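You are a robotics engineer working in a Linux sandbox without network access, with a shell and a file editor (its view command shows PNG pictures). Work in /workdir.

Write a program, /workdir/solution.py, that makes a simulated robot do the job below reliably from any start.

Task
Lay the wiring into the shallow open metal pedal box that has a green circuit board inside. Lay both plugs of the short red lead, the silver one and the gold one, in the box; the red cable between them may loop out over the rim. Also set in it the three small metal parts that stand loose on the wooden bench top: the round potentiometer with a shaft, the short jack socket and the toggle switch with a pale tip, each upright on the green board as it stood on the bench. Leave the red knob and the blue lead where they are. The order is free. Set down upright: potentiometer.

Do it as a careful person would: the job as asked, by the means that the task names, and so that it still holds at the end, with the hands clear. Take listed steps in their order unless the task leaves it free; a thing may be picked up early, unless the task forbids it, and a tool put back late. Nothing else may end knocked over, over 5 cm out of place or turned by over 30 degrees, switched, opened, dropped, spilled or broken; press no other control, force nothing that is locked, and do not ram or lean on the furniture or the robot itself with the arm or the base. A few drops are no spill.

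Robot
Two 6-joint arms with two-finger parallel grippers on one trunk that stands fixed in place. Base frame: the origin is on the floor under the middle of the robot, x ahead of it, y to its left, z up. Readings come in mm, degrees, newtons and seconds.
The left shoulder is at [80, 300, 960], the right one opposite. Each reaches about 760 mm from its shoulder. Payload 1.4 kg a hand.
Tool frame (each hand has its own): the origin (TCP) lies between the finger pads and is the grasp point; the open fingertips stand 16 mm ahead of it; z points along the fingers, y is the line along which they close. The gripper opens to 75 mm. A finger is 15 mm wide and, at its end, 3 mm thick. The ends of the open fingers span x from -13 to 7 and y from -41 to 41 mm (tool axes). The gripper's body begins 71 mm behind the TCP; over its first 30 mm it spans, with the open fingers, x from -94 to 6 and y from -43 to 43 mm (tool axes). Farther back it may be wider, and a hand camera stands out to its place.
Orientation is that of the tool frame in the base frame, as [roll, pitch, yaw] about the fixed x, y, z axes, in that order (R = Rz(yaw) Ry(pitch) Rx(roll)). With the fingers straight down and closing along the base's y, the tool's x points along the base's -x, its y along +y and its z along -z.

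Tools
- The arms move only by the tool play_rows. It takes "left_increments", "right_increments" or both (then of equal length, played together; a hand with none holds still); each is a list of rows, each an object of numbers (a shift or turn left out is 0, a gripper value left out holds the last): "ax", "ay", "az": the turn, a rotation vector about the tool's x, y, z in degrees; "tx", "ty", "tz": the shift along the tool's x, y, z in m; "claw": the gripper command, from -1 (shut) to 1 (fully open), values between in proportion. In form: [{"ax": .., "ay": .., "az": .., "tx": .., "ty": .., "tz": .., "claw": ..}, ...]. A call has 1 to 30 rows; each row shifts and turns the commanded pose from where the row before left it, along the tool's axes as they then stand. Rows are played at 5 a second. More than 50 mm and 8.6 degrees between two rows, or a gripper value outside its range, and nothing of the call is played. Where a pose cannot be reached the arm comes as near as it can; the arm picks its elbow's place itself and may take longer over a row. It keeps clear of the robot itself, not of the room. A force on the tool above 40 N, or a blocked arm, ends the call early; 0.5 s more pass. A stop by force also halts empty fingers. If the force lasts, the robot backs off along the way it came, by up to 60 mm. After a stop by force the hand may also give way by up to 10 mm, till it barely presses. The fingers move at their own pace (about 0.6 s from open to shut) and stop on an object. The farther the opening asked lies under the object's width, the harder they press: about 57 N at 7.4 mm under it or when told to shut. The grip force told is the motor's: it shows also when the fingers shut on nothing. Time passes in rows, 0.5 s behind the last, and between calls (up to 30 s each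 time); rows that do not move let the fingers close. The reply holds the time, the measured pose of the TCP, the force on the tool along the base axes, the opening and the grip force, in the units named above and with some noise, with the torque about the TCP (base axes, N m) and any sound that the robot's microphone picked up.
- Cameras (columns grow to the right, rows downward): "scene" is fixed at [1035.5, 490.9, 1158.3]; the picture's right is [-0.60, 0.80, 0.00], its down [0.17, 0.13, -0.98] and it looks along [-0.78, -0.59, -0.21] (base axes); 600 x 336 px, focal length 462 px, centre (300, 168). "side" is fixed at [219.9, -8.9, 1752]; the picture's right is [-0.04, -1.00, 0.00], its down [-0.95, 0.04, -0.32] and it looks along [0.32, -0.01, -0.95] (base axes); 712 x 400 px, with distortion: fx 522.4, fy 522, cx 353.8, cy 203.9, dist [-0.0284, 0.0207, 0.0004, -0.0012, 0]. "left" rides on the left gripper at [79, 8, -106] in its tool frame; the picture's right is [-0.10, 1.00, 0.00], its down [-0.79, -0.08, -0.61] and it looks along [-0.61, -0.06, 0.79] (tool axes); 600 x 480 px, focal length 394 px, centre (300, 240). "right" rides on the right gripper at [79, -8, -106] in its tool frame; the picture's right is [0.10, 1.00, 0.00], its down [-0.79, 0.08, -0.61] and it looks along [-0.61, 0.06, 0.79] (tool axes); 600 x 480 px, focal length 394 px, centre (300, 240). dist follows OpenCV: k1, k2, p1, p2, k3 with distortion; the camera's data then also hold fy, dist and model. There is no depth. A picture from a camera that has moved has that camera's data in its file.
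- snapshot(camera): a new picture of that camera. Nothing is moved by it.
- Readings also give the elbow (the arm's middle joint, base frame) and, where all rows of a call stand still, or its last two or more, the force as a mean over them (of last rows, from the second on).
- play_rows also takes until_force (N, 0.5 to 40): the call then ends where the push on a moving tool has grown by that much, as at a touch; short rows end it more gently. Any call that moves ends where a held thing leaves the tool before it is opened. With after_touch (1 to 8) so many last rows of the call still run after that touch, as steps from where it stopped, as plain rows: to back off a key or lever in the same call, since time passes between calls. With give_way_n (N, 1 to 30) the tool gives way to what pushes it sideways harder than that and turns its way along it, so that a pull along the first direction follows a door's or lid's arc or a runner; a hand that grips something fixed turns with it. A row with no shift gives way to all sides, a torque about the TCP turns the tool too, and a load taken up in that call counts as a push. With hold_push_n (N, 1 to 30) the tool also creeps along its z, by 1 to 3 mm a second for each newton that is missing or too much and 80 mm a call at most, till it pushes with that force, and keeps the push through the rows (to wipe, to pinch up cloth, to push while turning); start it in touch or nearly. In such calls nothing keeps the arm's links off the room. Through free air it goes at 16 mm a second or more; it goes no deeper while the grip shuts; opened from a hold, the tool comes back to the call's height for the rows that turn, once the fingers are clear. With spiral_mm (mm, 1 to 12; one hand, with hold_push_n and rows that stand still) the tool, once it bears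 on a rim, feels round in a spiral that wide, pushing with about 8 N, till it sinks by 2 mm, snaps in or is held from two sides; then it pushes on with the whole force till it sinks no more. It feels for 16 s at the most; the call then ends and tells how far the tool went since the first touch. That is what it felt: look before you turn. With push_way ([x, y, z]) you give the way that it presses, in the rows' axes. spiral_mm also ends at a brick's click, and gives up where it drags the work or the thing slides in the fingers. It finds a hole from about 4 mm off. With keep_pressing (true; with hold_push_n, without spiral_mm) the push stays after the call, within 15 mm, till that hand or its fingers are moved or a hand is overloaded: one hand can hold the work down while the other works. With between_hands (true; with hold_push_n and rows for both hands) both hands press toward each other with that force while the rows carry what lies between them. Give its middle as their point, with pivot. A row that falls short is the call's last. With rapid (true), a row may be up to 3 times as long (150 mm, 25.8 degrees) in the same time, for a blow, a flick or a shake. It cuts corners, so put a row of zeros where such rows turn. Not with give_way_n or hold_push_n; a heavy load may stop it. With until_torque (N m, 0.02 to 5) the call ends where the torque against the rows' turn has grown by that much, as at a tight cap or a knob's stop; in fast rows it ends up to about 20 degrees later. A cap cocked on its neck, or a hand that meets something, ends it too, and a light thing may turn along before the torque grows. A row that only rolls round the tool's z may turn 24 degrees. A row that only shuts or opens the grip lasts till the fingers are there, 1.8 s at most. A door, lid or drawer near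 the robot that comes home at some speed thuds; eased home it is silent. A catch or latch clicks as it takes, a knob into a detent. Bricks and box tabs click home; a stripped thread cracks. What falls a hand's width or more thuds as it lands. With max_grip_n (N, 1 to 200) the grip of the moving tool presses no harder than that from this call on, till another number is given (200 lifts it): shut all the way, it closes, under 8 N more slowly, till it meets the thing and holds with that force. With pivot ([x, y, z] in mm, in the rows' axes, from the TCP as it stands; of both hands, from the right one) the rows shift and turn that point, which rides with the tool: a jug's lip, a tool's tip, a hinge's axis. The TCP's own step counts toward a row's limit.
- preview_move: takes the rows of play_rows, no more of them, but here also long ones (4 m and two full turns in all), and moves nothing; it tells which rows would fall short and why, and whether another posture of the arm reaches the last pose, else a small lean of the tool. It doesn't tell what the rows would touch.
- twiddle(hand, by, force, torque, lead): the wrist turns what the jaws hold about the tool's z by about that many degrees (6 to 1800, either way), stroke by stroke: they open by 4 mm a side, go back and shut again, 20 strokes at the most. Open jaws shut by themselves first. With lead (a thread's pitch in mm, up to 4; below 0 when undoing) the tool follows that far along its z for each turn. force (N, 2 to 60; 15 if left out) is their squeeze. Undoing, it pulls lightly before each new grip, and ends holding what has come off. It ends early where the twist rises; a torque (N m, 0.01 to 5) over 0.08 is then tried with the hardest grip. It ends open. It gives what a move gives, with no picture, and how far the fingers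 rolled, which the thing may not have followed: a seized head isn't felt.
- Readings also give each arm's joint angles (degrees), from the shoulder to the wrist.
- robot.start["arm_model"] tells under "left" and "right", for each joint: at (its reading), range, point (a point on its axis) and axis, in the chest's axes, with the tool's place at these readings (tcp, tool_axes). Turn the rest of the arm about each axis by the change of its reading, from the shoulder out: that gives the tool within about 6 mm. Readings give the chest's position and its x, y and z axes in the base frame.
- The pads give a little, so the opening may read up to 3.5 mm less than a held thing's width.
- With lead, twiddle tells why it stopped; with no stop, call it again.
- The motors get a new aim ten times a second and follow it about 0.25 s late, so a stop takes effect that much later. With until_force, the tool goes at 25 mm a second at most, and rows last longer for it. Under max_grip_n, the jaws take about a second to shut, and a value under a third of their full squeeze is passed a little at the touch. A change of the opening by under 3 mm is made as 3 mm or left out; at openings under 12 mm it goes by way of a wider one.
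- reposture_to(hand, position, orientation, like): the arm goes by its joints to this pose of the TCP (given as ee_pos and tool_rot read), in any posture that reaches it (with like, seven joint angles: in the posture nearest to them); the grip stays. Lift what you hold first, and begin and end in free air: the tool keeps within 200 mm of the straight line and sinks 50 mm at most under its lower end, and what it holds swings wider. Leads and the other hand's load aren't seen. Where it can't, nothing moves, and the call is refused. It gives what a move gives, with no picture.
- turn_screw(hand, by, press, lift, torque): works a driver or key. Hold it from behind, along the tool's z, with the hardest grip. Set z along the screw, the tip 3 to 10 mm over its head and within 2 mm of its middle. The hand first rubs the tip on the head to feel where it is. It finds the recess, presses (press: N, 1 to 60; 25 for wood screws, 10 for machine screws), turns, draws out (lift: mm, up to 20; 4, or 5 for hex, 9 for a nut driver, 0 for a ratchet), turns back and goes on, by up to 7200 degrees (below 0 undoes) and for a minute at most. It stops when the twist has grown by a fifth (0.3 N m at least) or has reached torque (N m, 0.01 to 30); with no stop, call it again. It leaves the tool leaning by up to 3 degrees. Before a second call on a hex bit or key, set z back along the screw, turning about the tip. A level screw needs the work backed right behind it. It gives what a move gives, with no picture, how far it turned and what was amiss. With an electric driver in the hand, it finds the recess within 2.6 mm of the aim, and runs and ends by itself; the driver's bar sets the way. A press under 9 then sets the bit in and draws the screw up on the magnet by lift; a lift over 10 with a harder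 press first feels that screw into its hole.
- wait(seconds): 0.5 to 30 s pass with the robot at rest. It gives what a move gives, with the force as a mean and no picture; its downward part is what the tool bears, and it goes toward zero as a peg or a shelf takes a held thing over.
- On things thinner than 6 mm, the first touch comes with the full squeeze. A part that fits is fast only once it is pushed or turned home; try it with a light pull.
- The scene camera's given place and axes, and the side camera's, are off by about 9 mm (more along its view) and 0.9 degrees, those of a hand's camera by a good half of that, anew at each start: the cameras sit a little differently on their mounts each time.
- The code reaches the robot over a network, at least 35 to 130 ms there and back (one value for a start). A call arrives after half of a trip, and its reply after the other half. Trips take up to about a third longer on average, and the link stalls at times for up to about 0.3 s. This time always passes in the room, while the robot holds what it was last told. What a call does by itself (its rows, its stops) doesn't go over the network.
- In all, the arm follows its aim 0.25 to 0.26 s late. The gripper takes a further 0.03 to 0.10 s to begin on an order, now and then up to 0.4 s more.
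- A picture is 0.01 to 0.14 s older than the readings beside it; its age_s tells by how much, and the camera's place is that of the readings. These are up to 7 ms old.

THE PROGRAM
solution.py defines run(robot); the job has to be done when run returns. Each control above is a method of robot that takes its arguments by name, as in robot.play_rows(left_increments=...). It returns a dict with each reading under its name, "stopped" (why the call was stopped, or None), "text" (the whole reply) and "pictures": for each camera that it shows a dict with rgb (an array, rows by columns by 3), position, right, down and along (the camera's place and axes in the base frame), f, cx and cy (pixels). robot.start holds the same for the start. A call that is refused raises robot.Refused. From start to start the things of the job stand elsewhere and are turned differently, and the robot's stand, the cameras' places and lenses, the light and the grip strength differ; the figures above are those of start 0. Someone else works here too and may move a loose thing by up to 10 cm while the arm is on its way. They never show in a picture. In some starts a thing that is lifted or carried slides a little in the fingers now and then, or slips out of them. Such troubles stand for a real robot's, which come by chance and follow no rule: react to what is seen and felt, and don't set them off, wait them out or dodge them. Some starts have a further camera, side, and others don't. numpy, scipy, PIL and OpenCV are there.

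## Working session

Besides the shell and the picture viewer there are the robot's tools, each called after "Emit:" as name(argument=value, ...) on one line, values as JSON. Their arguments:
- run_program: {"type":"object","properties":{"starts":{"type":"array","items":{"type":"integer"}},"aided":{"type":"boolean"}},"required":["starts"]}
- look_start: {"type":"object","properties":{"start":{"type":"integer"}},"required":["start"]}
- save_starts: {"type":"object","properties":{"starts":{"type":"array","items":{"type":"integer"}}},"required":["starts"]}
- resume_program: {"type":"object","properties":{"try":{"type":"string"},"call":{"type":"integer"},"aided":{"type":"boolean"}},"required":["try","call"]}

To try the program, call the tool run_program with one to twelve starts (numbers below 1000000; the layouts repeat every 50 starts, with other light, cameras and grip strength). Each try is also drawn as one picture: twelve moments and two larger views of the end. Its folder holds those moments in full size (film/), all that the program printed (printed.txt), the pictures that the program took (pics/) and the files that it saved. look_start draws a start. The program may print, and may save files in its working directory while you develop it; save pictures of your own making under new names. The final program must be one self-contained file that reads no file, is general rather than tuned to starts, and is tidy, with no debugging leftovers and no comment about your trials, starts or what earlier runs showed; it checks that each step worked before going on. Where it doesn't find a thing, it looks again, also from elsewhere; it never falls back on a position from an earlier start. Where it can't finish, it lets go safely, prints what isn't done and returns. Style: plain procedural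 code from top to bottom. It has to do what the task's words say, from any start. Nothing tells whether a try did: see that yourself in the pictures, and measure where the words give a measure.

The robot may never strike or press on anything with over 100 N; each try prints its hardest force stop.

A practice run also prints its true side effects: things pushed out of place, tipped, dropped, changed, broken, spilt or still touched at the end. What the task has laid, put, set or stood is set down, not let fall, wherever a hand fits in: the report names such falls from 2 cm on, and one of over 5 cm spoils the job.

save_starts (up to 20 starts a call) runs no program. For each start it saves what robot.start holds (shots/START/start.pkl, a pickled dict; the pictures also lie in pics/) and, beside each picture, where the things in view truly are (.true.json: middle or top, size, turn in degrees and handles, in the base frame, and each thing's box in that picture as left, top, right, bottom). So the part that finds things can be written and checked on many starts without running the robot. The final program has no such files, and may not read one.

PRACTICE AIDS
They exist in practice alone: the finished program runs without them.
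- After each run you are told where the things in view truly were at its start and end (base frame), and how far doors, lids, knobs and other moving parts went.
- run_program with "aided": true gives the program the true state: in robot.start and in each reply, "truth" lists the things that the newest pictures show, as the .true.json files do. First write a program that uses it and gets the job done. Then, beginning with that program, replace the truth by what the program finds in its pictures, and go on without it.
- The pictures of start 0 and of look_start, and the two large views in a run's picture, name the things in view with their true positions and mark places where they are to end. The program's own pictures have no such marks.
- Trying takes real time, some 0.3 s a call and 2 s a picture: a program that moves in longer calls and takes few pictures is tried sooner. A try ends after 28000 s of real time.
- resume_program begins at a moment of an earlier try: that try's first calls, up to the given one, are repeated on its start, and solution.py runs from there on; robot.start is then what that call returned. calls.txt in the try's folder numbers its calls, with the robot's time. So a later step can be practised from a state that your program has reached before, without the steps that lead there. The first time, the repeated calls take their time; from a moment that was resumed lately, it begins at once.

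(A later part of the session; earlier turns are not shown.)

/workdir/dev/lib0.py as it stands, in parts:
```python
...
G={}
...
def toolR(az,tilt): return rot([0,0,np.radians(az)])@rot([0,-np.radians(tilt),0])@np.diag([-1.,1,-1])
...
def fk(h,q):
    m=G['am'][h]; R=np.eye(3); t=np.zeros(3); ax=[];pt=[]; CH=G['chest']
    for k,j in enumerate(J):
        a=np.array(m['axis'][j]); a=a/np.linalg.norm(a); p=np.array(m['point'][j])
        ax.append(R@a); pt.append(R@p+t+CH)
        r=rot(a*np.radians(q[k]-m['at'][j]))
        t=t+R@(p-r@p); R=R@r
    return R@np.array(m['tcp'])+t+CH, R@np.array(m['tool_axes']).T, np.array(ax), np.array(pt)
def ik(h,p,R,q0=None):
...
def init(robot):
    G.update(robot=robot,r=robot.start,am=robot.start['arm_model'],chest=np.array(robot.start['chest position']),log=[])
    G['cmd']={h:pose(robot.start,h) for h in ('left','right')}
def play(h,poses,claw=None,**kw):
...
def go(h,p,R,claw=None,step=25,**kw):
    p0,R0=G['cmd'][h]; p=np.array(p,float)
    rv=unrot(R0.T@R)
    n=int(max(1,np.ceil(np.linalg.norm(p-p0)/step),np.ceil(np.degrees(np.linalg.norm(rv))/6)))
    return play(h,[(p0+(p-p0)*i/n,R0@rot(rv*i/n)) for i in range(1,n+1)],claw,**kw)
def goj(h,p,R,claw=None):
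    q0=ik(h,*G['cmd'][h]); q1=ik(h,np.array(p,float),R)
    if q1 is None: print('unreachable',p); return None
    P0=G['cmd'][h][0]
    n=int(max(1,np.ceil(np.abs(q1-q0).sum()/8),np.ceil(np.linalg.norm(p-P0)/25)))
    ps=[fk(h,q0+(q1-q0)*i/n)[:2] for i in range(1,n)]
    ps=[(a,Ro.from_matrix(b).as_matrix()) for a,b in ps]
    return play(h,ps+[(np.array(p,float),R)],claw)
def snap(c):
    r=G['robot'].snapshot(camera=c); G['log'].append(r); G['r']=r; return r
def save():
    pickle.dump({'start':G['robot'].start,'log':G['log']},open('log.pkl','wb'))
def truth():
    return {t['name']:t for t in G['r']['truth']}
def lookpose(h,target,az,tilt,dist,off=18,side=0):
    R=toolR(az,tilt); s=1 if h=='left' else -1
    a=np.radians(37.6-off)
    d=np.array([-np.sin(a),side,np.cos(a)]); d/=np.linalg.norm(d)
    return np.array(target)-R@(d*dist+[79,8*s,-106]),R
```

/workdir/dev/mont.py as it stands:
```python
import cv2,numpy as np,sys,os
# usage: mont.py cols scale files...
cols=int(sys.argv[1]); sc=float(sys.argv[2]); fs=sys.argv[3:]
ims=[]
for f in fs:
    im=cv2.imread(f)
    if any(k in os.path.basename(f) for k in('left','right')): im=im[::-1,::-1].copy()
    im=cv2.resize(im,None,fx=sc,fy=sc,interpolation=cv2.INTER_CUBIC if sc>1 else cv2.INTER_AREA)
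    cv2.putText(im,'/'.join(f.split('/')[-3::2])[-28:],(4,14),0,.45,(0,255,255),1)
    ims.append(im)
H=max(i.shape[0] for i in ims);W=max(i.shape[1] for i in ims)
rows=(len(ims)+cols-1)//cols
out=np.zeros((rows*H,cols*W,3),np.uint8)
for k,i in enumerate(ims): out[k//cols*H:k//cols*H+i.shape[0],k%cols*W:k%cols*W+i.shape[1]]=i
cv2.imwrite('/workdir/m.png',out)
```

Emit:
run_program(starts=[0], aided=true)

```text
start 0: the program ran to its end; ended at 97 s after 64 calls; force stops 0; side effects: none; picture: runs/004_start0/film.png
truly, at the start (base frame, mm): red lead silver plug middle [513.0, -185.0, 867.0], turned -90.0 degrees; open pedal chassis middle [583.0, -31.0, 880.0], turned -3.0 degrees; red lead gold plug middle [513.0, -245.0, 867.0], turned 90.0 degrees; potentiometer middle [492.0, 122.0, 875.0], turned 36.0 degrees; spare jack middle [530.0, 184.0, 868.0], turned 136.0 degrees; spare toggle middle [610.0, 49.0, 880.0], turned -130.0 degrees; blue lead silver plug middle [513.0, -325.0, 867.0], turned -90.0 degrees; spare knob middle [520.0, 230.0, 867.0], turned 90.0 degrees; blue lead gold plug middle [513.0, -385.0, 867.0], turned 90.0 degrees; blue lead middle [625.0, -349.0, 864.0]; red lead middle [625.0, -209.0, 864.0]; rechargeable battery middle [550.0, -505.0, 889.0], turned -90.0 degrees; rechargeable battery middle [550.0, -535.0, 889.0], turned -90.0 degrees; battery holder middle [550.0, -550.0, 871.0], turned -90.0 degrees; rechargeable battery middle [550.0, -565.0, 889.0], turned -90.0 degrees; rechargeable battery middle [550.0, -595.0, 889.0], turned -90.0 degrees
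truly, at the end (base frame, mm): red lead silver plug middle [513.0, -185.0, 867.0], turned -90.0 degrees; open pedal chassis middle [583.0, -31.0, 880.0], turned -3.0 degrees; red lead gold plug middle [513.0, -245.0, 867.0], turned 90.0 degrees; potentiometer middle [492.0, 122.0, 875.0], turned 36.0 degrees; spare jack middle [561.0, 142.0, 868.0], turned 145.0 degrees; spare toggle middle [610.0, 49.0, 880.0], turned -130.0 degrees; blue lead silver plug middle [513.0, -325.0, 867.0], turned -90.0 degrees; blue lead gold plug middle [513.0, -385.0, 867.0], turned 90.0 degrees; spare knob middle [520.0, 230.0, 867.0], turned 90.0 degrees; rechargeable battery middle [550.0, -505.0, 889.0], turned -90.0 degrees; blue lead middle [625.0, -349.0, 864.0]; rechargeable battery middle [550.0, -535.0, 889.0], turned -90.0 degrees; red lead middle [625.0, -209.0, 864.0]; battery holder middle [550.0, -550.0, 871.0], turned -90.0 degrees; rechargeable battery middle [550.0, -565.0, 889.0], turned -90.0 degrees; rechargeable battery middle [550.0, -595.0, 889.0], turned -90.0 degrees
truly, parts that move: tuner power switch turns from -12 (shut) to 12 (open) degrees: -12 at the start, -12 to -12 on the way, -12 at the end
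5, 21.3, 0.0, 79.4, 74.7, 89.8, -4.6]
left t 69.0 cmd [400. 330. 980.] err [ 2.1 -0.5 -3.4] [-0.1  0.4 -0.1] F [2.6, 0.0, 0.0] w 55.9 None q [-4.6, 21.3, 0.0, 79.4, 74.7, 89.5, -4.7]
left t 70.3 cmd [400. 330. 980.] err [ 2.1 -0.7 -3.3] [ 0.   0.4 -0.1] F [4.6, -0.6, 0.2] w 74.9 None q [-4.5, 21.3, 0.0, 79.4, 74.7, 89.6, -4.6]
unreachable [ 507.54376803  -60.81402162 1053.56614635]
unreachable [568.26001396 -29.58520679 995.61746871]
right t 73.2 cmd [ 473.5  -78.3 1027.3] err [ -1.   -2.1 -10.2] [-0.8  1.6  0.1] F [-3.5, -2.4, -4.7] w 0.0 None q [28.1, 23.1, 0.0, 71.7, 52.0, 90.4, 0.7]
right t 74.9 cmd [527.6 -50.5 974.6] err [-3.8 -2.   2.6] [-0.1  0.4  0.1] F [-7.2, -4.7, -1.8] w 0.0 None q [28.2, 35.9, 0.0, 61.9, 47.6, 90.4, 0.7]
right t 77.3 cmd [530.1 -49.2 948.9] err [ 0.4 -0.1 -5.7] [-0.4  1.   0. ] F [6.6, 2.6, 0.7] w 0.0 None q [28.2, 29.4, 0.0, 84.2, 22.5, 90.5, 0.8]
unreachable [ 525.0953169     1.99568168 1017.44498921]
unreachable [ 560.56063956  -93.75462085 1017.44498921]
unreachable [ 585.16856639  -52.70688964 1032.69005403]
unreachable [ 548.40880859   -9.88896459 1018.36689855]
unreachable [ 580.83143361   -9.29311036 1032.69005403]
unreachable [ 595.92847797  -69.40678061 1018.36689855]
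unreachable [ 445.575156    -92.68697886 1102.88811473]
unreachable [556.14668604 -48.23931129 972.32528741]
unreachable [551.34795236 -26.94510112 972.32528741]
unreachable [ 530.418146   -207.          950.22757012]
right t 81.6 cmd [ 514.8 -219.8  948.5] err [-0.3  1.4  2.3] [-0.  -0.4 -0.3] F [-4.8, -0.3, -2.2] w 0.0 None q [9.2, 35.4, 0.0, 64.5, 62.3, 80.1, -28.9]
right t 86.4 cmd [ 479.2 -207.   952.9] err [ 1.4 -1.  -2.9] [-0.1  1.   0.2] F [5.2, 0.9, 1.8] w 0.0 None q [14.2, 14.5, 0.0, 98.7, 33.6, 97.8, 11.6]
right t 90.5 cmd [ 400. -330.  980.] err [-1.4  1.4  0.4] [-0.3 -0.3 -0.2] F [-2.4, 0.8, -2.0] w 0.0 None q [-4.3, 19.8, 0.0, 80.5, 74.4, 89.9, -4.1]
right t 91.7 cmd [ 400. -330.  980.] err [-1.1  1.3  0.9] [-0.3 -0.2 -0.2] F [-4.5, 1.5, -1.4] w 19.0 None q [-4.3, 20.0, 0.0, 80.1, 74.7, 90.0, -4.1]
right t 93.5 cmd [ 400. -330.  980.] err [-1.   1.9  1. ] [-0.4 -0.3 -0.1] F [-0.1, 0.4, 0.5] w 37.0 None q [-4.2, 19.9, 0.0, 80.1, 74.7, 90.0, -4.0]
right t 94.9 cmd [ 400. -330.  980.] err [-1.  2.  1.] [-0.4 -0.3 -0.1] F [0.7, -0.1, 0.8] w 55.9 None q [-4.2, 19.9, 0.0, 80.1, 74.7, 90.0, -4.0]
right t 96.3 cmd [ 400. -330.  980.] err [-1.   2.1  1. ] [-0.4 -0.3 -0.1] F [-0.6, -0.8, -0.9] w 74.9 None q [-4.2, 19.9, 0.0, 80.1, 74.7, 90.0, -4.0]
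```

```bash
cd /workdir/runs/004_start0; python3 - <<'E'
import pickle
d=pickle.load(open('log.pkl','rb'))
for r in d['log']:
    h=list(r['pictures'])[0]
    print(r['t'],h,r[h+'_ee_pos'],[t['centre'] for t in r['truth'] if t['name']=='spare jack'])
E
ls pics/*.png | tr '\n' ' '; cd pics;  python3 /workdir/dev/mont.py 3 1 $(ls *left.png | sed -n 2,13p)
```

```text
pics/000_left.png pics/000_right.png pics/000_scene.png pics/000_side.png pics/005_left.png pics/007_left.png pics/009_left.png pics/013_left.png pics/018_left.png pics/023_left.png pics/028_left.png pics/033_left.png pics/038_left.png pics/043_left.png pics/048_left.png pics/050_left.png pics/052_left.png pics/055_left.png pics/057_right.png pics/059_right.png pics/062_right.png pics/064_right.png pics/067_right.png pics/071_right.png pics/073_right.png pics/075_right.png pics/077_right.png Traceback (most recent call last):
  File "<stdin>", line 5, in <module>
KeyError: 't'
```

View /workdir/m.png

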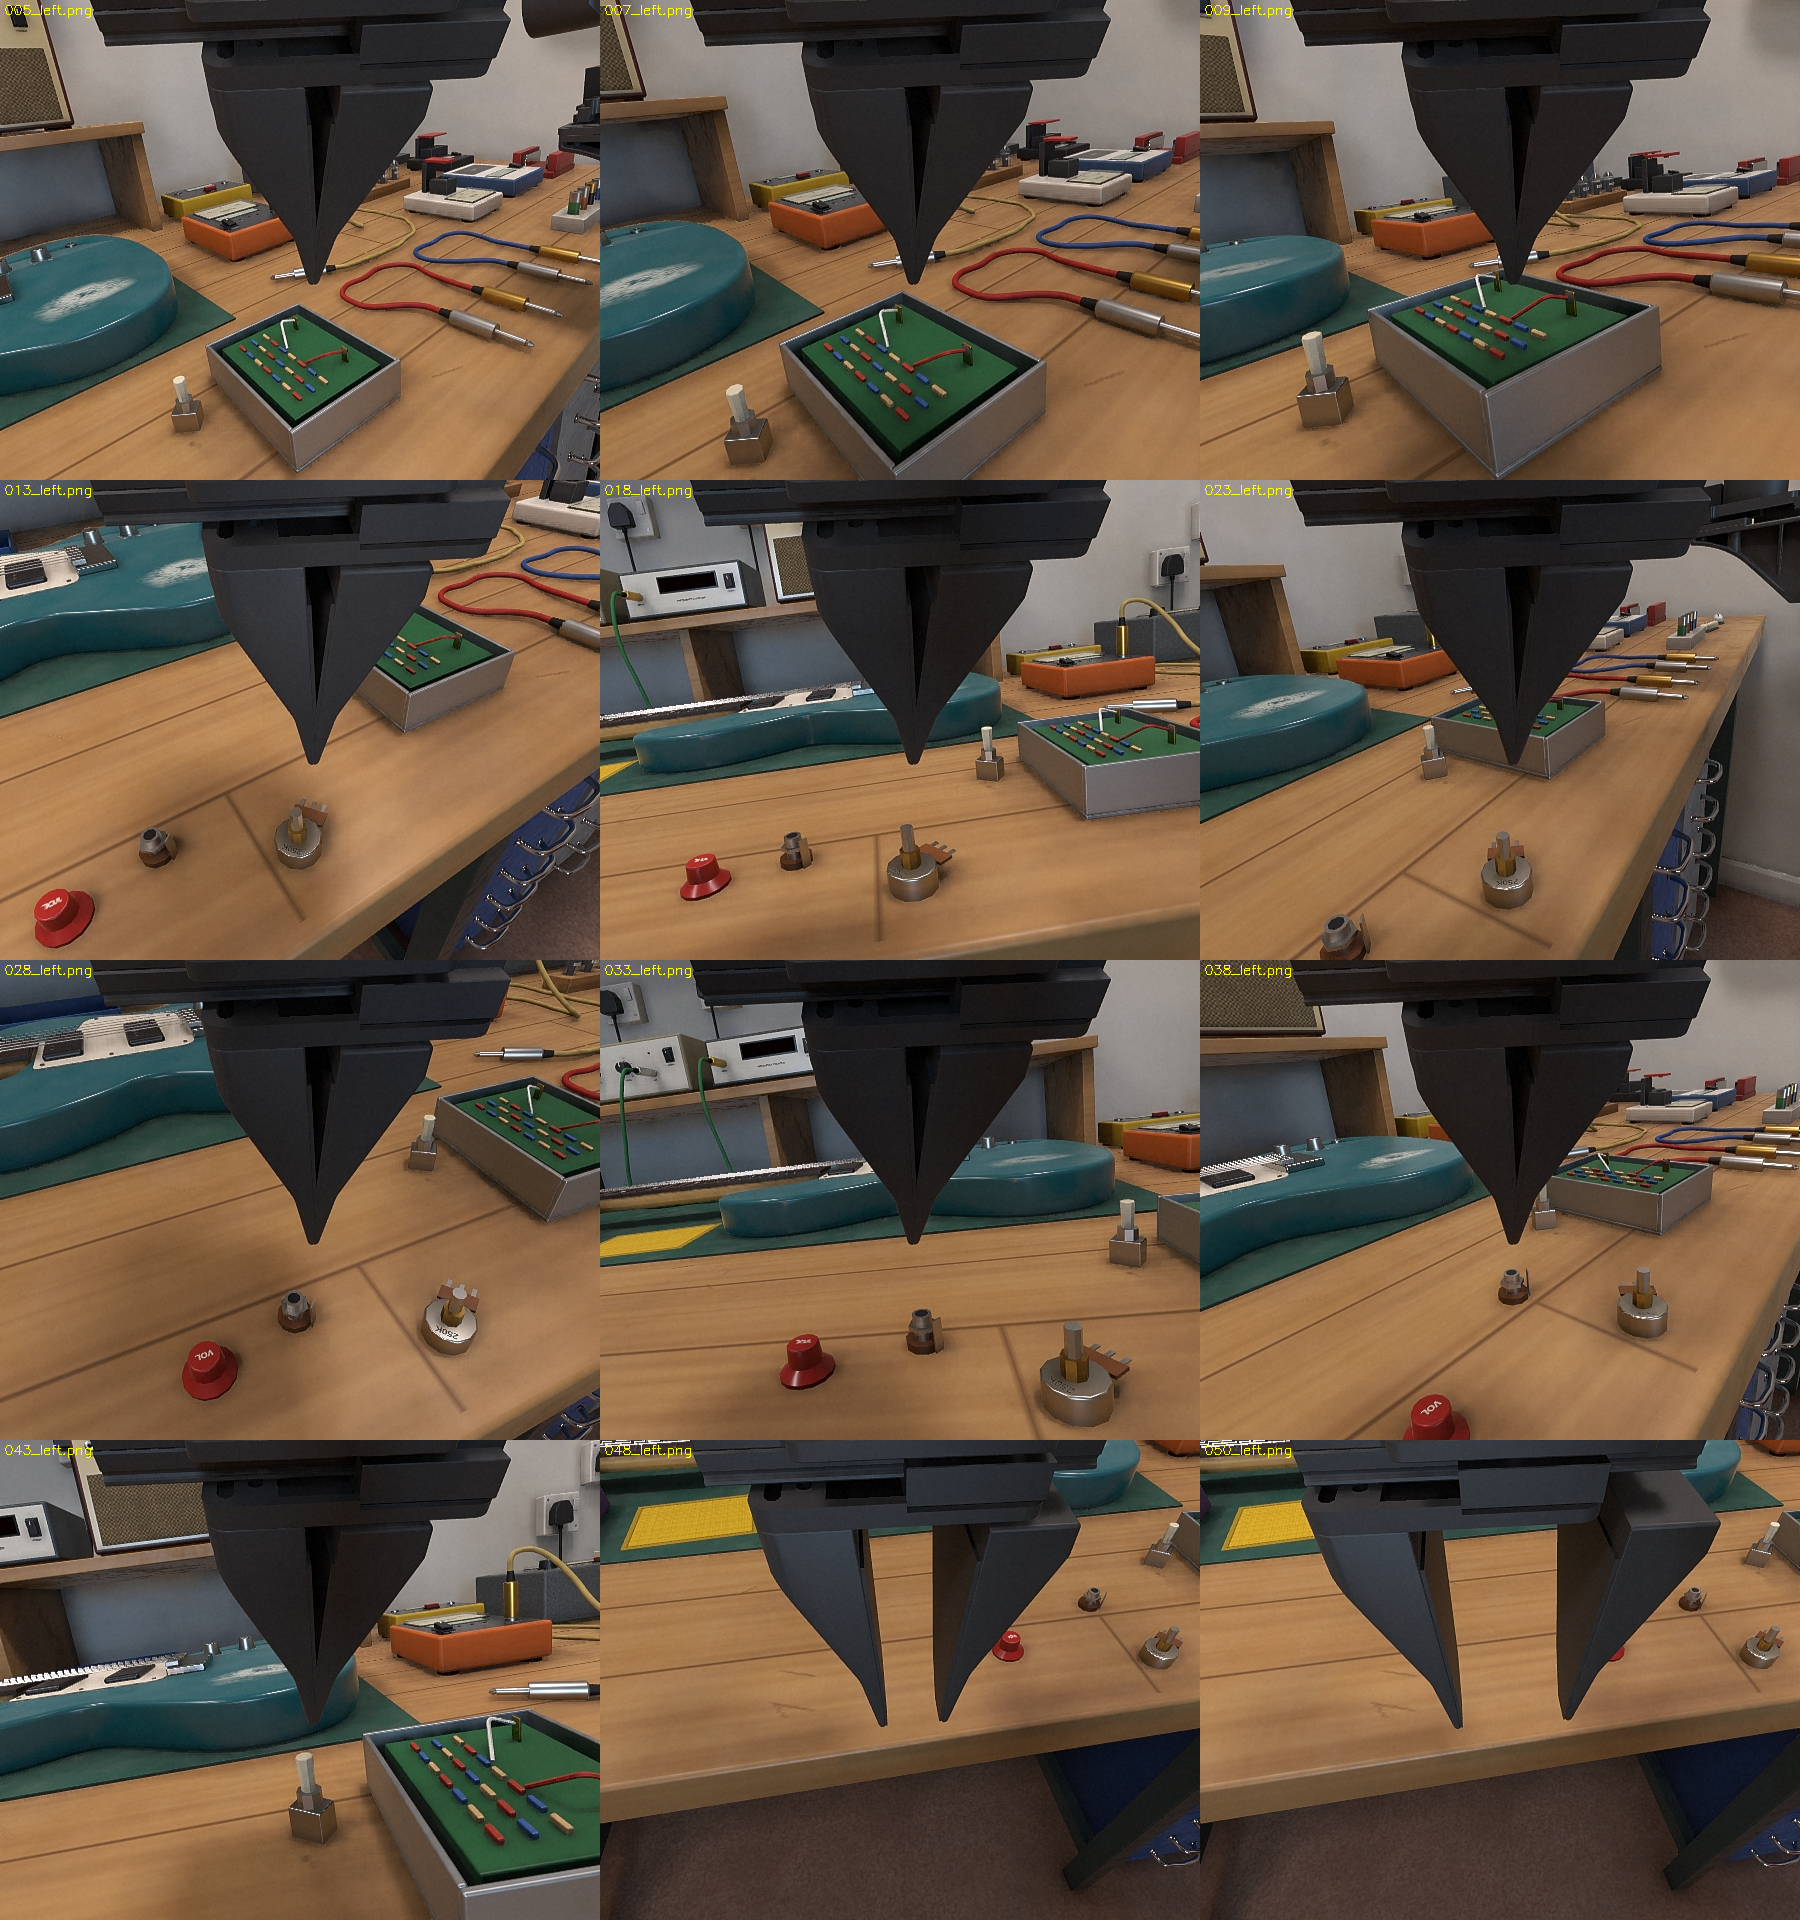

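```bash
cd /workdir/runs/004_start0; cat > /workdir/dev/crop.py <<'E'
import cv2,numpy as np,sys
# crop.py cols size(out) file:x:y:half ...   (coordinates in the upright picture)
cols=int(sys.argv[1]); S=int(sys.argv[2]); ims=[]
for a in sys.argv[3:]:
    f,x,y,h=a.split(':'); x,y,h=int(x),int(y),int(h)
    im=cv2.imread(f)
    if 'left' in f or 'right' in f: im=im[::-1,::-1].copy()
    im=cv2.copyMakeBorder(im,h,h,h,h,0)[y:y+2*h,x:x+2*h]
    ims.append(cv2.resize(im,(S,S),interpolation=cv2.INTER_CUBIC))
while len(ims)%cols: ims.append(ims[0]*0)
cv2.imwrite('/workdir/m.png',np.vstack([np.hstack(ims[i:i+cols]) for i in range(0,len(ims),cols)]))
E
python3 - <<'E'
import pickle
d=pickle.load(open('log.pkl','rb'))
print(d['log'][0].keys())
for r in d['log']:
    h=list(r['pictures'])[0]
    print(h,r['pictures'][h]['position'],[t['centre'] for t in r['truth'] if t['name']=='spare jack'])
E
grep -n -B3 -A3 'left t 4[0-9]' printed.txt | cut -c1-150 | head -20
cd pics; python3 /workdir/dev/crop.py 4 400 033_left.png:325:372:40 038_left.png:315:325:40 028_left.png:295:350:40 023_left.png:145:450:40 033_left.png:485:415:65 028_left.png:450:355:50 043_left.png:312:360:55 009_left.png:125:380:55
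```

```text
dict_keys(['stopped', 'text', 'taken', 'truth', 'pictures'])
left [ 371.5  101.6 1068.8] [[530.0, 184.0, 868.0]]
left [ 426.6   66.7 1018.9] [[530.0, 184.0, 868.0]]
left [424.6  67.2 963.3] [[530.0, 184.0, 868.0]]
left [ 386.2  161.7 1037.3] [[530.0, 184.0, 868.0]]
left [326.8 112.4 974.4] [[530.0, 184.0, 868.0]]
left [390.9 229.5 992.9] [[530.0, 184.0, 868.0]]
left [ 417.6  210.1 1028.5] [[530.0, 184.0, 868.0]]
left [368.7 150.7 966.4] [[540.0, 170.0, 868.0]]
left [412.  275.2 985.5] [[561.0, 142.0, 868.0]]
left [444.6  46.1 973.2] [[561.0, 142.0, 868.0]]
left [ 313.8  336.8 1076.2] [[561.0, 142.0, 868.0]]
left [ 313.8  336.4 1076.3] [[561.0, 142.0, 868.0]]
left [ 313.6  337.  1076.2] [[561.0, 142.0, 868.0]]
left [ 313.6  336.6 1076.3] [[561.0, 142.0, 868.0]]
right [ 365.1 -144.2 1061.9] [[561.0, 142.0, 868.0]]
right [ 415.5 -116.7 1018.8] [[561.0, 142.0, 868.0]]
right [ 417.2 -115.6  964. ] [[561.0, 142.0, 868.0]]
right [ 433.2 -295.5 1022.2] [[561.0, 142.0, 868.0]]
right [ 355.1 -215.9  992.7] [[561.0, 142.0, 868.0]]
right [ 309.7 -335.1 1078.9] [[561.0, 142.0, 868.0]]
right [ 309.8 -334.6 1079. ] [[561.0, 142.0, 868.0]]
right [ 309.9 -334.5 1079. ] [[561.0, 142.0, 868.0]]
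right [ 309.9 -334.4 1079. ] [[561.0, 142.0, 868.0]]
26-left t 35.4 cmd [518.5 178.6 975.7] err [-0.2 -2.   3.5] [-0.2 -0.7 -0.6] F [-0.8, -0.2, -0.3] w 0.0 None q [15.1, 47.2, 0.0, 37.3, 79.8, 90.1, 0.6
27-left t 36.7 cmd [518.5 178.6 950.7] err [-2.4 -0.7 -5.8] [ 0.1  0.8 -0.5] F [-5.6, 1.7, -2.6] w 0.0 None q [15.0, 45.2, 0.0, 48.8, 71.8, 90.1, 0.6]
28-left t 38.2 cmd [518.5 178.6 975.7] err [-0.2 -1.7  3.4] [-0.2 -0.4 -0.3] F [-14.5, 4.2, -5.6] w 0.0 None q [15.0, 47.9, 0.0, 36.0, 80.7, 90.1, 0.9
29:left t 43.8 cmd [497.9 169.5 963.2] err [-0.5 -1.  -4.4] [ 0.3  1.2 -0.1] F [5.3, -2.1, 1.2] w 0.0 None q [22.1, 17.5, 0.0, 95.0, 31.7, 111.3, 25.9
30:left t 44.9 cmd [497.9 169.5 938.2] err [ 0.7 -0.8  2.6] [-0.1 -0.  -0.1] F [2.9, -1.7, 2.1] w 0.0 None q [22.0, 17.6, 0.0, 99.7, 25.6, 111.3, 25.9
31:left t 46.1 cmd [497.9 169.5 963.2] err [-1.3 -0.2 -9.6] [ 0.3  1.1 -0.1] F [-0.3, -0.6, -2.4] w 0.0 None q [22.0, 17.4, 0.0, 96.4, 30.3, 111.3, 25
32:left t 49.9 cmd [508.3 191.2 963.8] err [-1.2  0.3  1. ] [-0.2 -0.4  0. ] F [-4.9, -0.7, -1.4] w 0.0 None q [10.1, 21.2, 0.0, 86.6, 40.3, 73.9, -24
33-left t 51.0 cmd [508.3 191.2 938.8] err [-1.8 -0.7  6.5] [-0.2 -0.7 -0. ] F [0.2, 0.1, 2.2] w 0.0 None q [10.2, 21.3, 0.0, 91.0, 35.4, 74.0, -24.1]
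34-left t 52.2 cmd [508.3 191.2 963.8] err [-1.   0.3 -1.3] [-0.1 -0.2  0.1] F [-9.6, 0.5, -2.8] w 0.0 None q [10.1, 21.4, 0.0, 86.8, 40.1, 74.0, -24.
35-unreachable [597.73967636  45.80146716 987.68584068]
```

View /workdir/m.png

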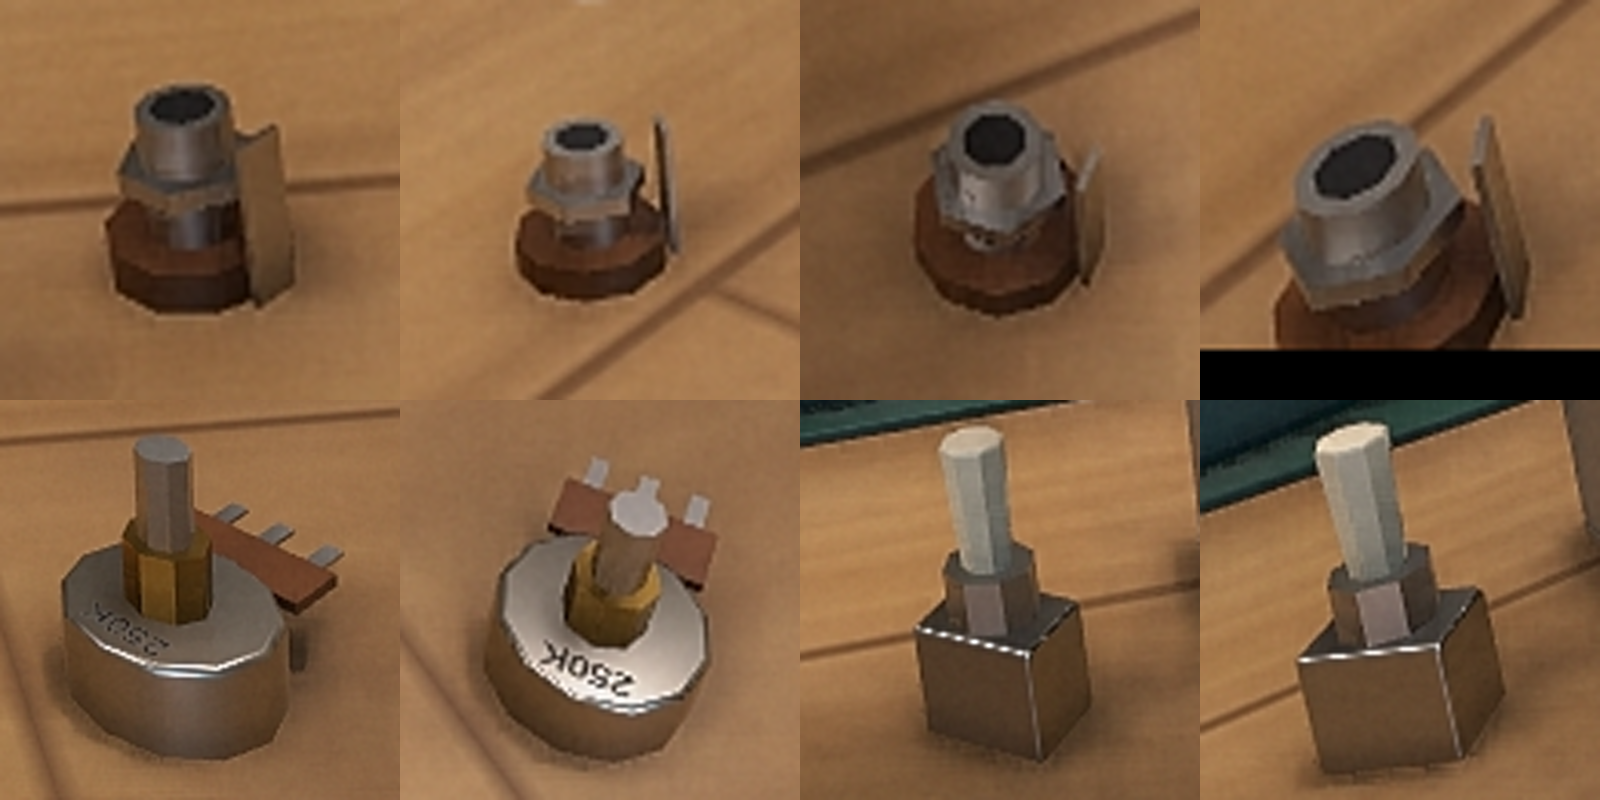

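```bash
cd /workdir/runs/004_start0/pics; python3 /workdir/dev/crop.py 2 800 007_left.png:310:380:140 059_right.png:290:380:150 043_left.png:480:370:120 064_right.png:300:360:150
```

```text
(no output)
```

View /workdir/m.png

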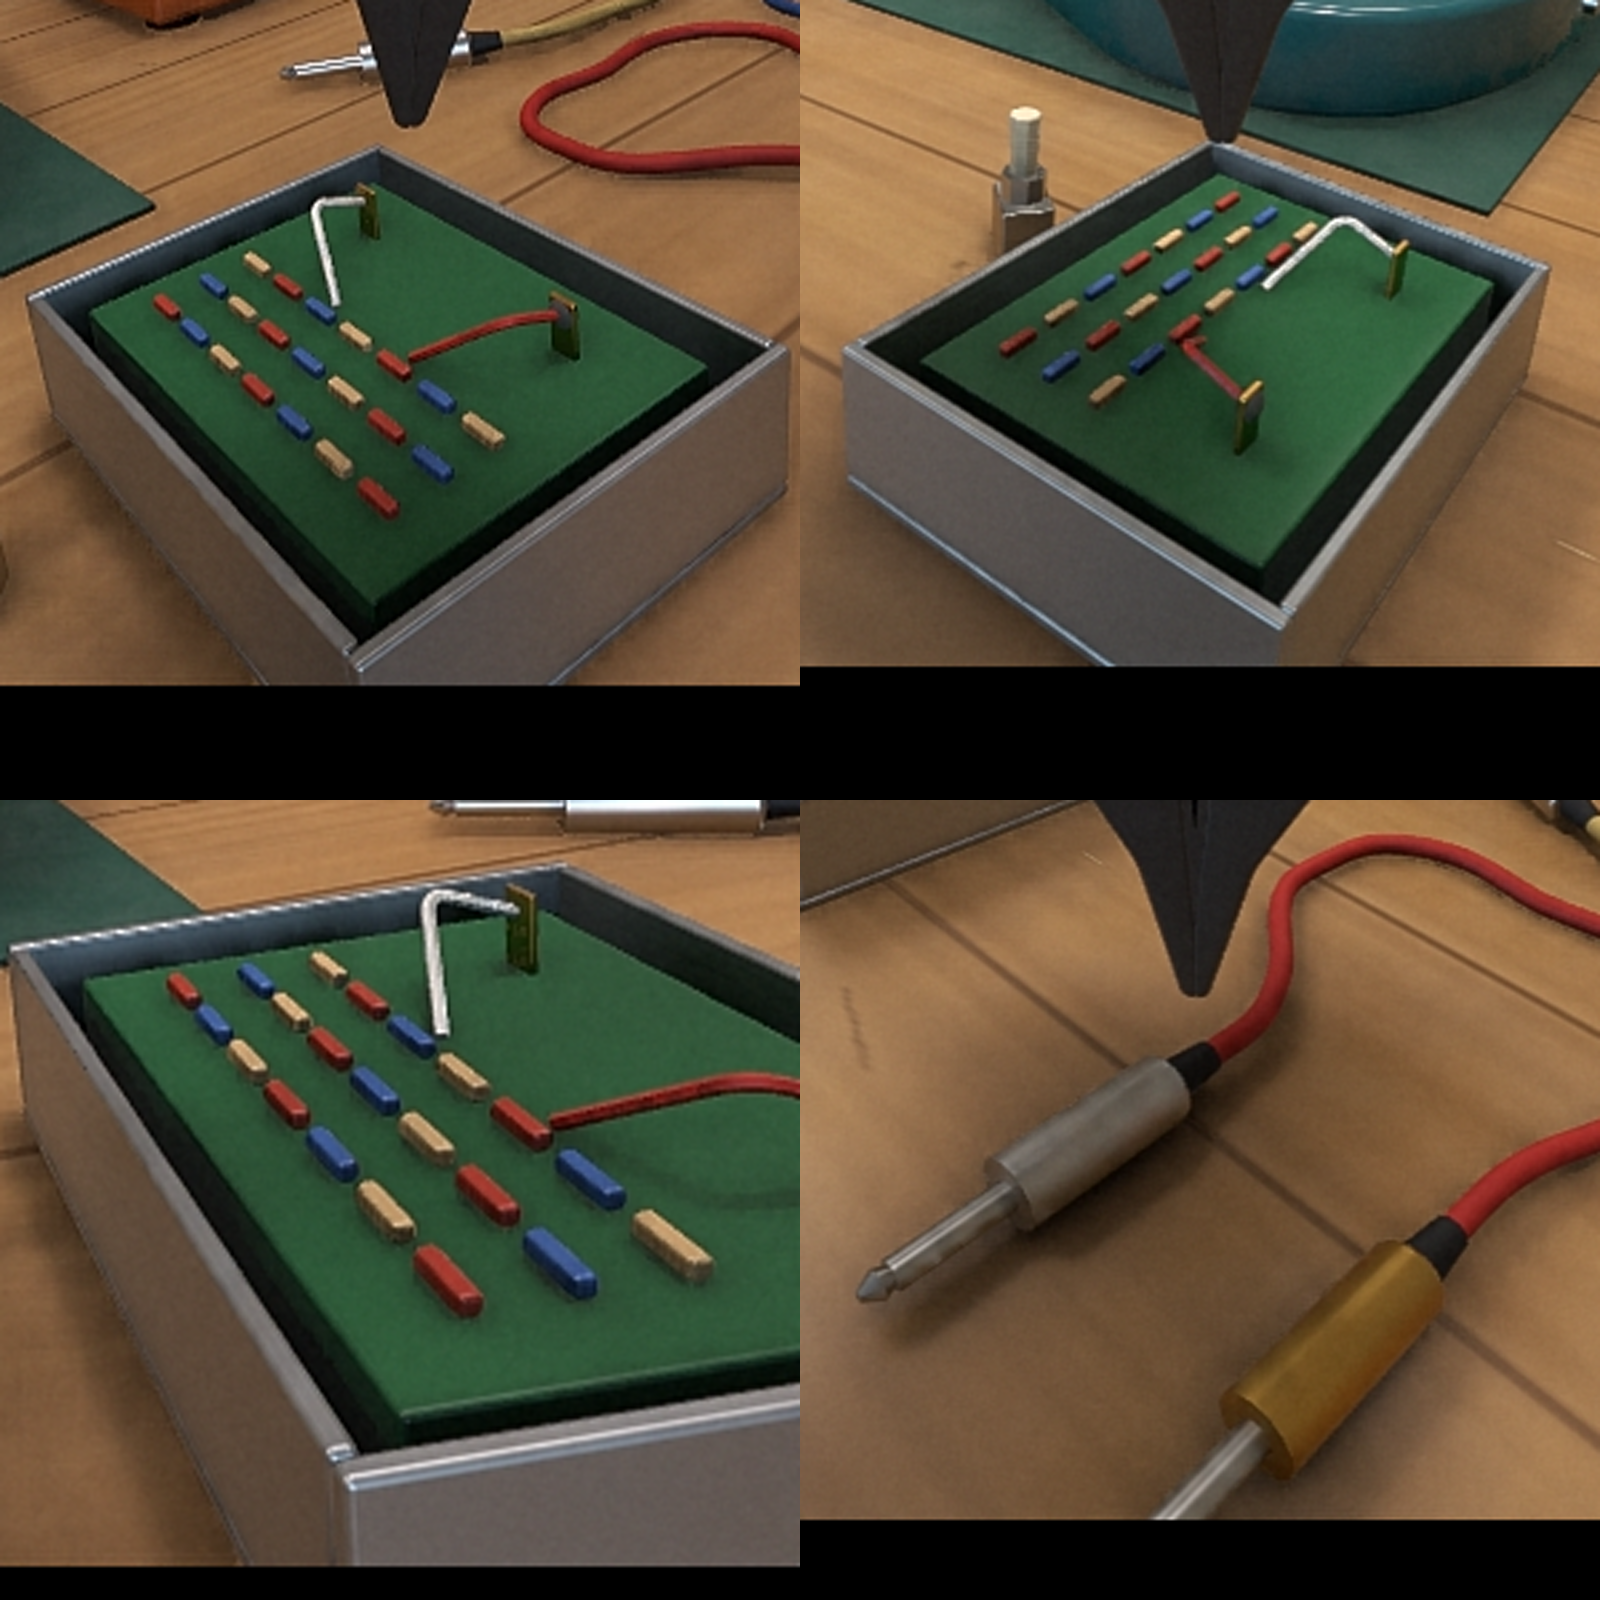

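```bash
cd /workdir/dev; cat > box0.py <<'E'
import numpy as np, json, cv2
from scipy.optimize import least_squares
from scipy.spatial.transform import Rotation as Ro
np.set_printoptions(precision=1,suppress=True,linewidth=150)
def cam(f):
    c=json.load(open(f)); R=Ro.from_matrix(np.array([c['right'],c['down'],c['along']]).T).as_matrix(); return np.array(c['position']),R
d='/workdir/runs/004_start0/pics/'
A=[(378,147),(27,298),(790,347),(355,672),(378,183),(90,313),(708,370),(376,605),
(167,305),(194,330),(225,357),(258,388),(294,420),(334,456),(379,497),(213,285),(242,308),(274,333),(308,361),(345,391),(386,425),(433,462),(258,264),(288,285),(320,308),(355,335),(394,363),(436,394),(482,429),(366,187),(371,236),(563,296),(567,357),(336,304),(320,203),(410,360)]
B=[(1551,268),(1218,141),(1283,620),(842,348),(1493,283),(1218,174),(1262,567),(919,361),
(1227,200),(1199,219),(1169,239),(1136,262),(1100,286),(1061,311),(1018,341),(1266,215),(1238,235),(1209,257),(1176,280),(1141,306),(1103,334),(1060,365),(1305,233),(1279,253),(1251,276),(1219,301),(1185,328),(1148,357),(1107,389),(1401,243),(1394,295),(1251,386),(1245,450),(1267,289),(1345,219),(1197,340)]
A=np.array([600,480])-(np.array(A)/2.857+[170,240]); B=np.array([600,480])-((np.array(B)-[800,0])/2.667+[140,230])
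rim=np.array([[60,-47.5,40],[60,47.5,40],[-60,-47.5,40],[-60,47.5,40]])
Rb=Ro.from_euler('z',-3,degrees=True).as_matrix(); cb=np.array([583,-31,860])
cams=[cam(d+'007_left.json'),cam(d+'059_right.json')]
def proj(P,c,x):
    p=c[0]+x[:3]; R=Ro.from_rotvec(np.radians(x[3:])).as_matrix()@c[1]
    q=(P@Rb.T+cb-p)@R; return q[:,:2]/q[:,2:]*394.5+[300,240]
def res(x):
    P=np.vstack([rim,x[12:].reshape(-1,3)])
    return np.r_[(proj(P,cams[0],x[:6])-A).ravel(),(proj(P,cams[1],x[6:12])-B).ravel()]
x0=np.r_[np.zeros(12),np.tile([0,0,35.],len(A)-4)]
s=least_squares(res,x0); print(s.x[:12],np.abs(s.fun).max(),s.fun.std()); print(s.x[12:].reshape(-1,3))
E
python3 box0.py
```

```text
[ 3.3 11.   9.7  3.8 -0.6 -2.7  1.1 -1.2  5.8 -1.7  0.3 -0.8] 1.5051936518704565 0.24532642621001818
[[ 48.4 -37.9  37.3]
 [ 48.7  38.2  37.6]
 [-49.6 -38.1  34.9]
 [-51.   37.6  36.6]
 [ 35.3  26.4  39.9]
 [ 23.5  26.4  39.7]
 [ 11.4  26.2  39.6]
 [ -0.5  26.2  39.2]
 [-12.6  26.2  39.1]
 [-24.6  26.2  39.1]
 [-36.8  26.   38.7]
 [ 35.8  15.4  39.4]
 [ 23.6  15.4  39.4]
 [ 11.6  15.2  39.3]
 [ -0.5  15.3  39.2]
 [-12.5  15.2  39. ]
 [-24.5  15.2  38.7]
 [-36.9  15.   38.7]
 [ 35.7   4.2  39.2]
 [ 23.7   4.1  39.3]
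 [ 11.9   4.   39.2]
 [ -0.3   4.1  38.9]
 [-12.4   4.   38.9]
 [-24.4   4.   38.8]
 [-36.4   4.   38.6]
 [ 29.6 -22.   49.6]
 [ 30.1 -22.1  36.6]
 [-30.4 -22.3  48.9]
 [-30.3 -22.5  35.5]
 [ 12.3  -0.1  37.6]
 [ 28.2  -9.   51.3]
 [-12.8   0.6  37.9]]
```

```bash
cd /workdir; python3 - <<'E'
s=open('dev/lib0.py').read()
s=s.replace("""    r=G['robot'].snapshot(camera=c); G['log'].append(r); G['r']=r; return r""","""    r=G['robot'].snapshot(camera=c); r['read']={k:v for k,v in G['r'].items() if k not in('pictures','truth','text')}; G['log'].append(r); return r""")
open('dev/lib0.py','w').write(s)
E
cat > dev/e3.py <<'E'
def run(robot):
    init(robot); T=truth()
    rng=np.random.default_rng(1)
    for h in ('left','right'):
        p,R=G['cmd'][h]; go(h,p+[0,0,90],R)
    box=np.array(T['open pedal chassis']['centre'])+[0,0,17]
    for h,s in (('left',1),('right',-1)):
        b=np.array([60,300*s]); az0=np.degrees(np.arctan2(*(box[:2]-b)[::-1]))
        k=0
        for i in range(600):
            daz=rng.uniform(-70,70); tilt=rng.uniform(5,48); dist=rng.uniform(160,330)
            p,R=lookpose(h,box,az0+daz,tilt,dist,rng.uniform(10,22),rng.uniform(-.4,.4))
            if p[2]<945 or (p+R@[79,0,-106])[2]<965 or ik(h,p,R) is None: continue
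            q0=ik(h,*G['cmd'][h]); q1=ik(h,p,R)
            ps=[fk(h,q0+(q1-q0)*t)[:2] for t in np.linspace(0,1,9)]
            if min(min(a[2],(a+b_@[79,0,-106])[2]-15) for a,b_ in ps)<940: continue
            goj(h,p,R,claw=-1); G['r']=robot.wait(seconds=.5); snap(h); k+=1
            if k==14: break
        goj(h,np.array([400,330*s,980.]),toolR(0,5))
        play(h,[G['cmd'][h]]*2,1); snap(h)
    if T['open pedal chassis']['centre'][0]==583:
        goj('left',np.array([400,90,985.]),toolR(0,0),claw=-.3)
        goj('right',np.array([350,-70,990.]),toolR(85,50),claw=-1); snap('right'); snap('left')
        play('left',[G['cmd']['left']]*2,1); snap('right')
        goj('left',np.array([400,90,985.]),toolR(-90,0)); snap('right')
        play('left',[G['cmd']['left']]*2,-.3); snap('right')
    save()
E
cat dev/lib0.py dev/e3.py > solution.py
```

```text
(no output)
```

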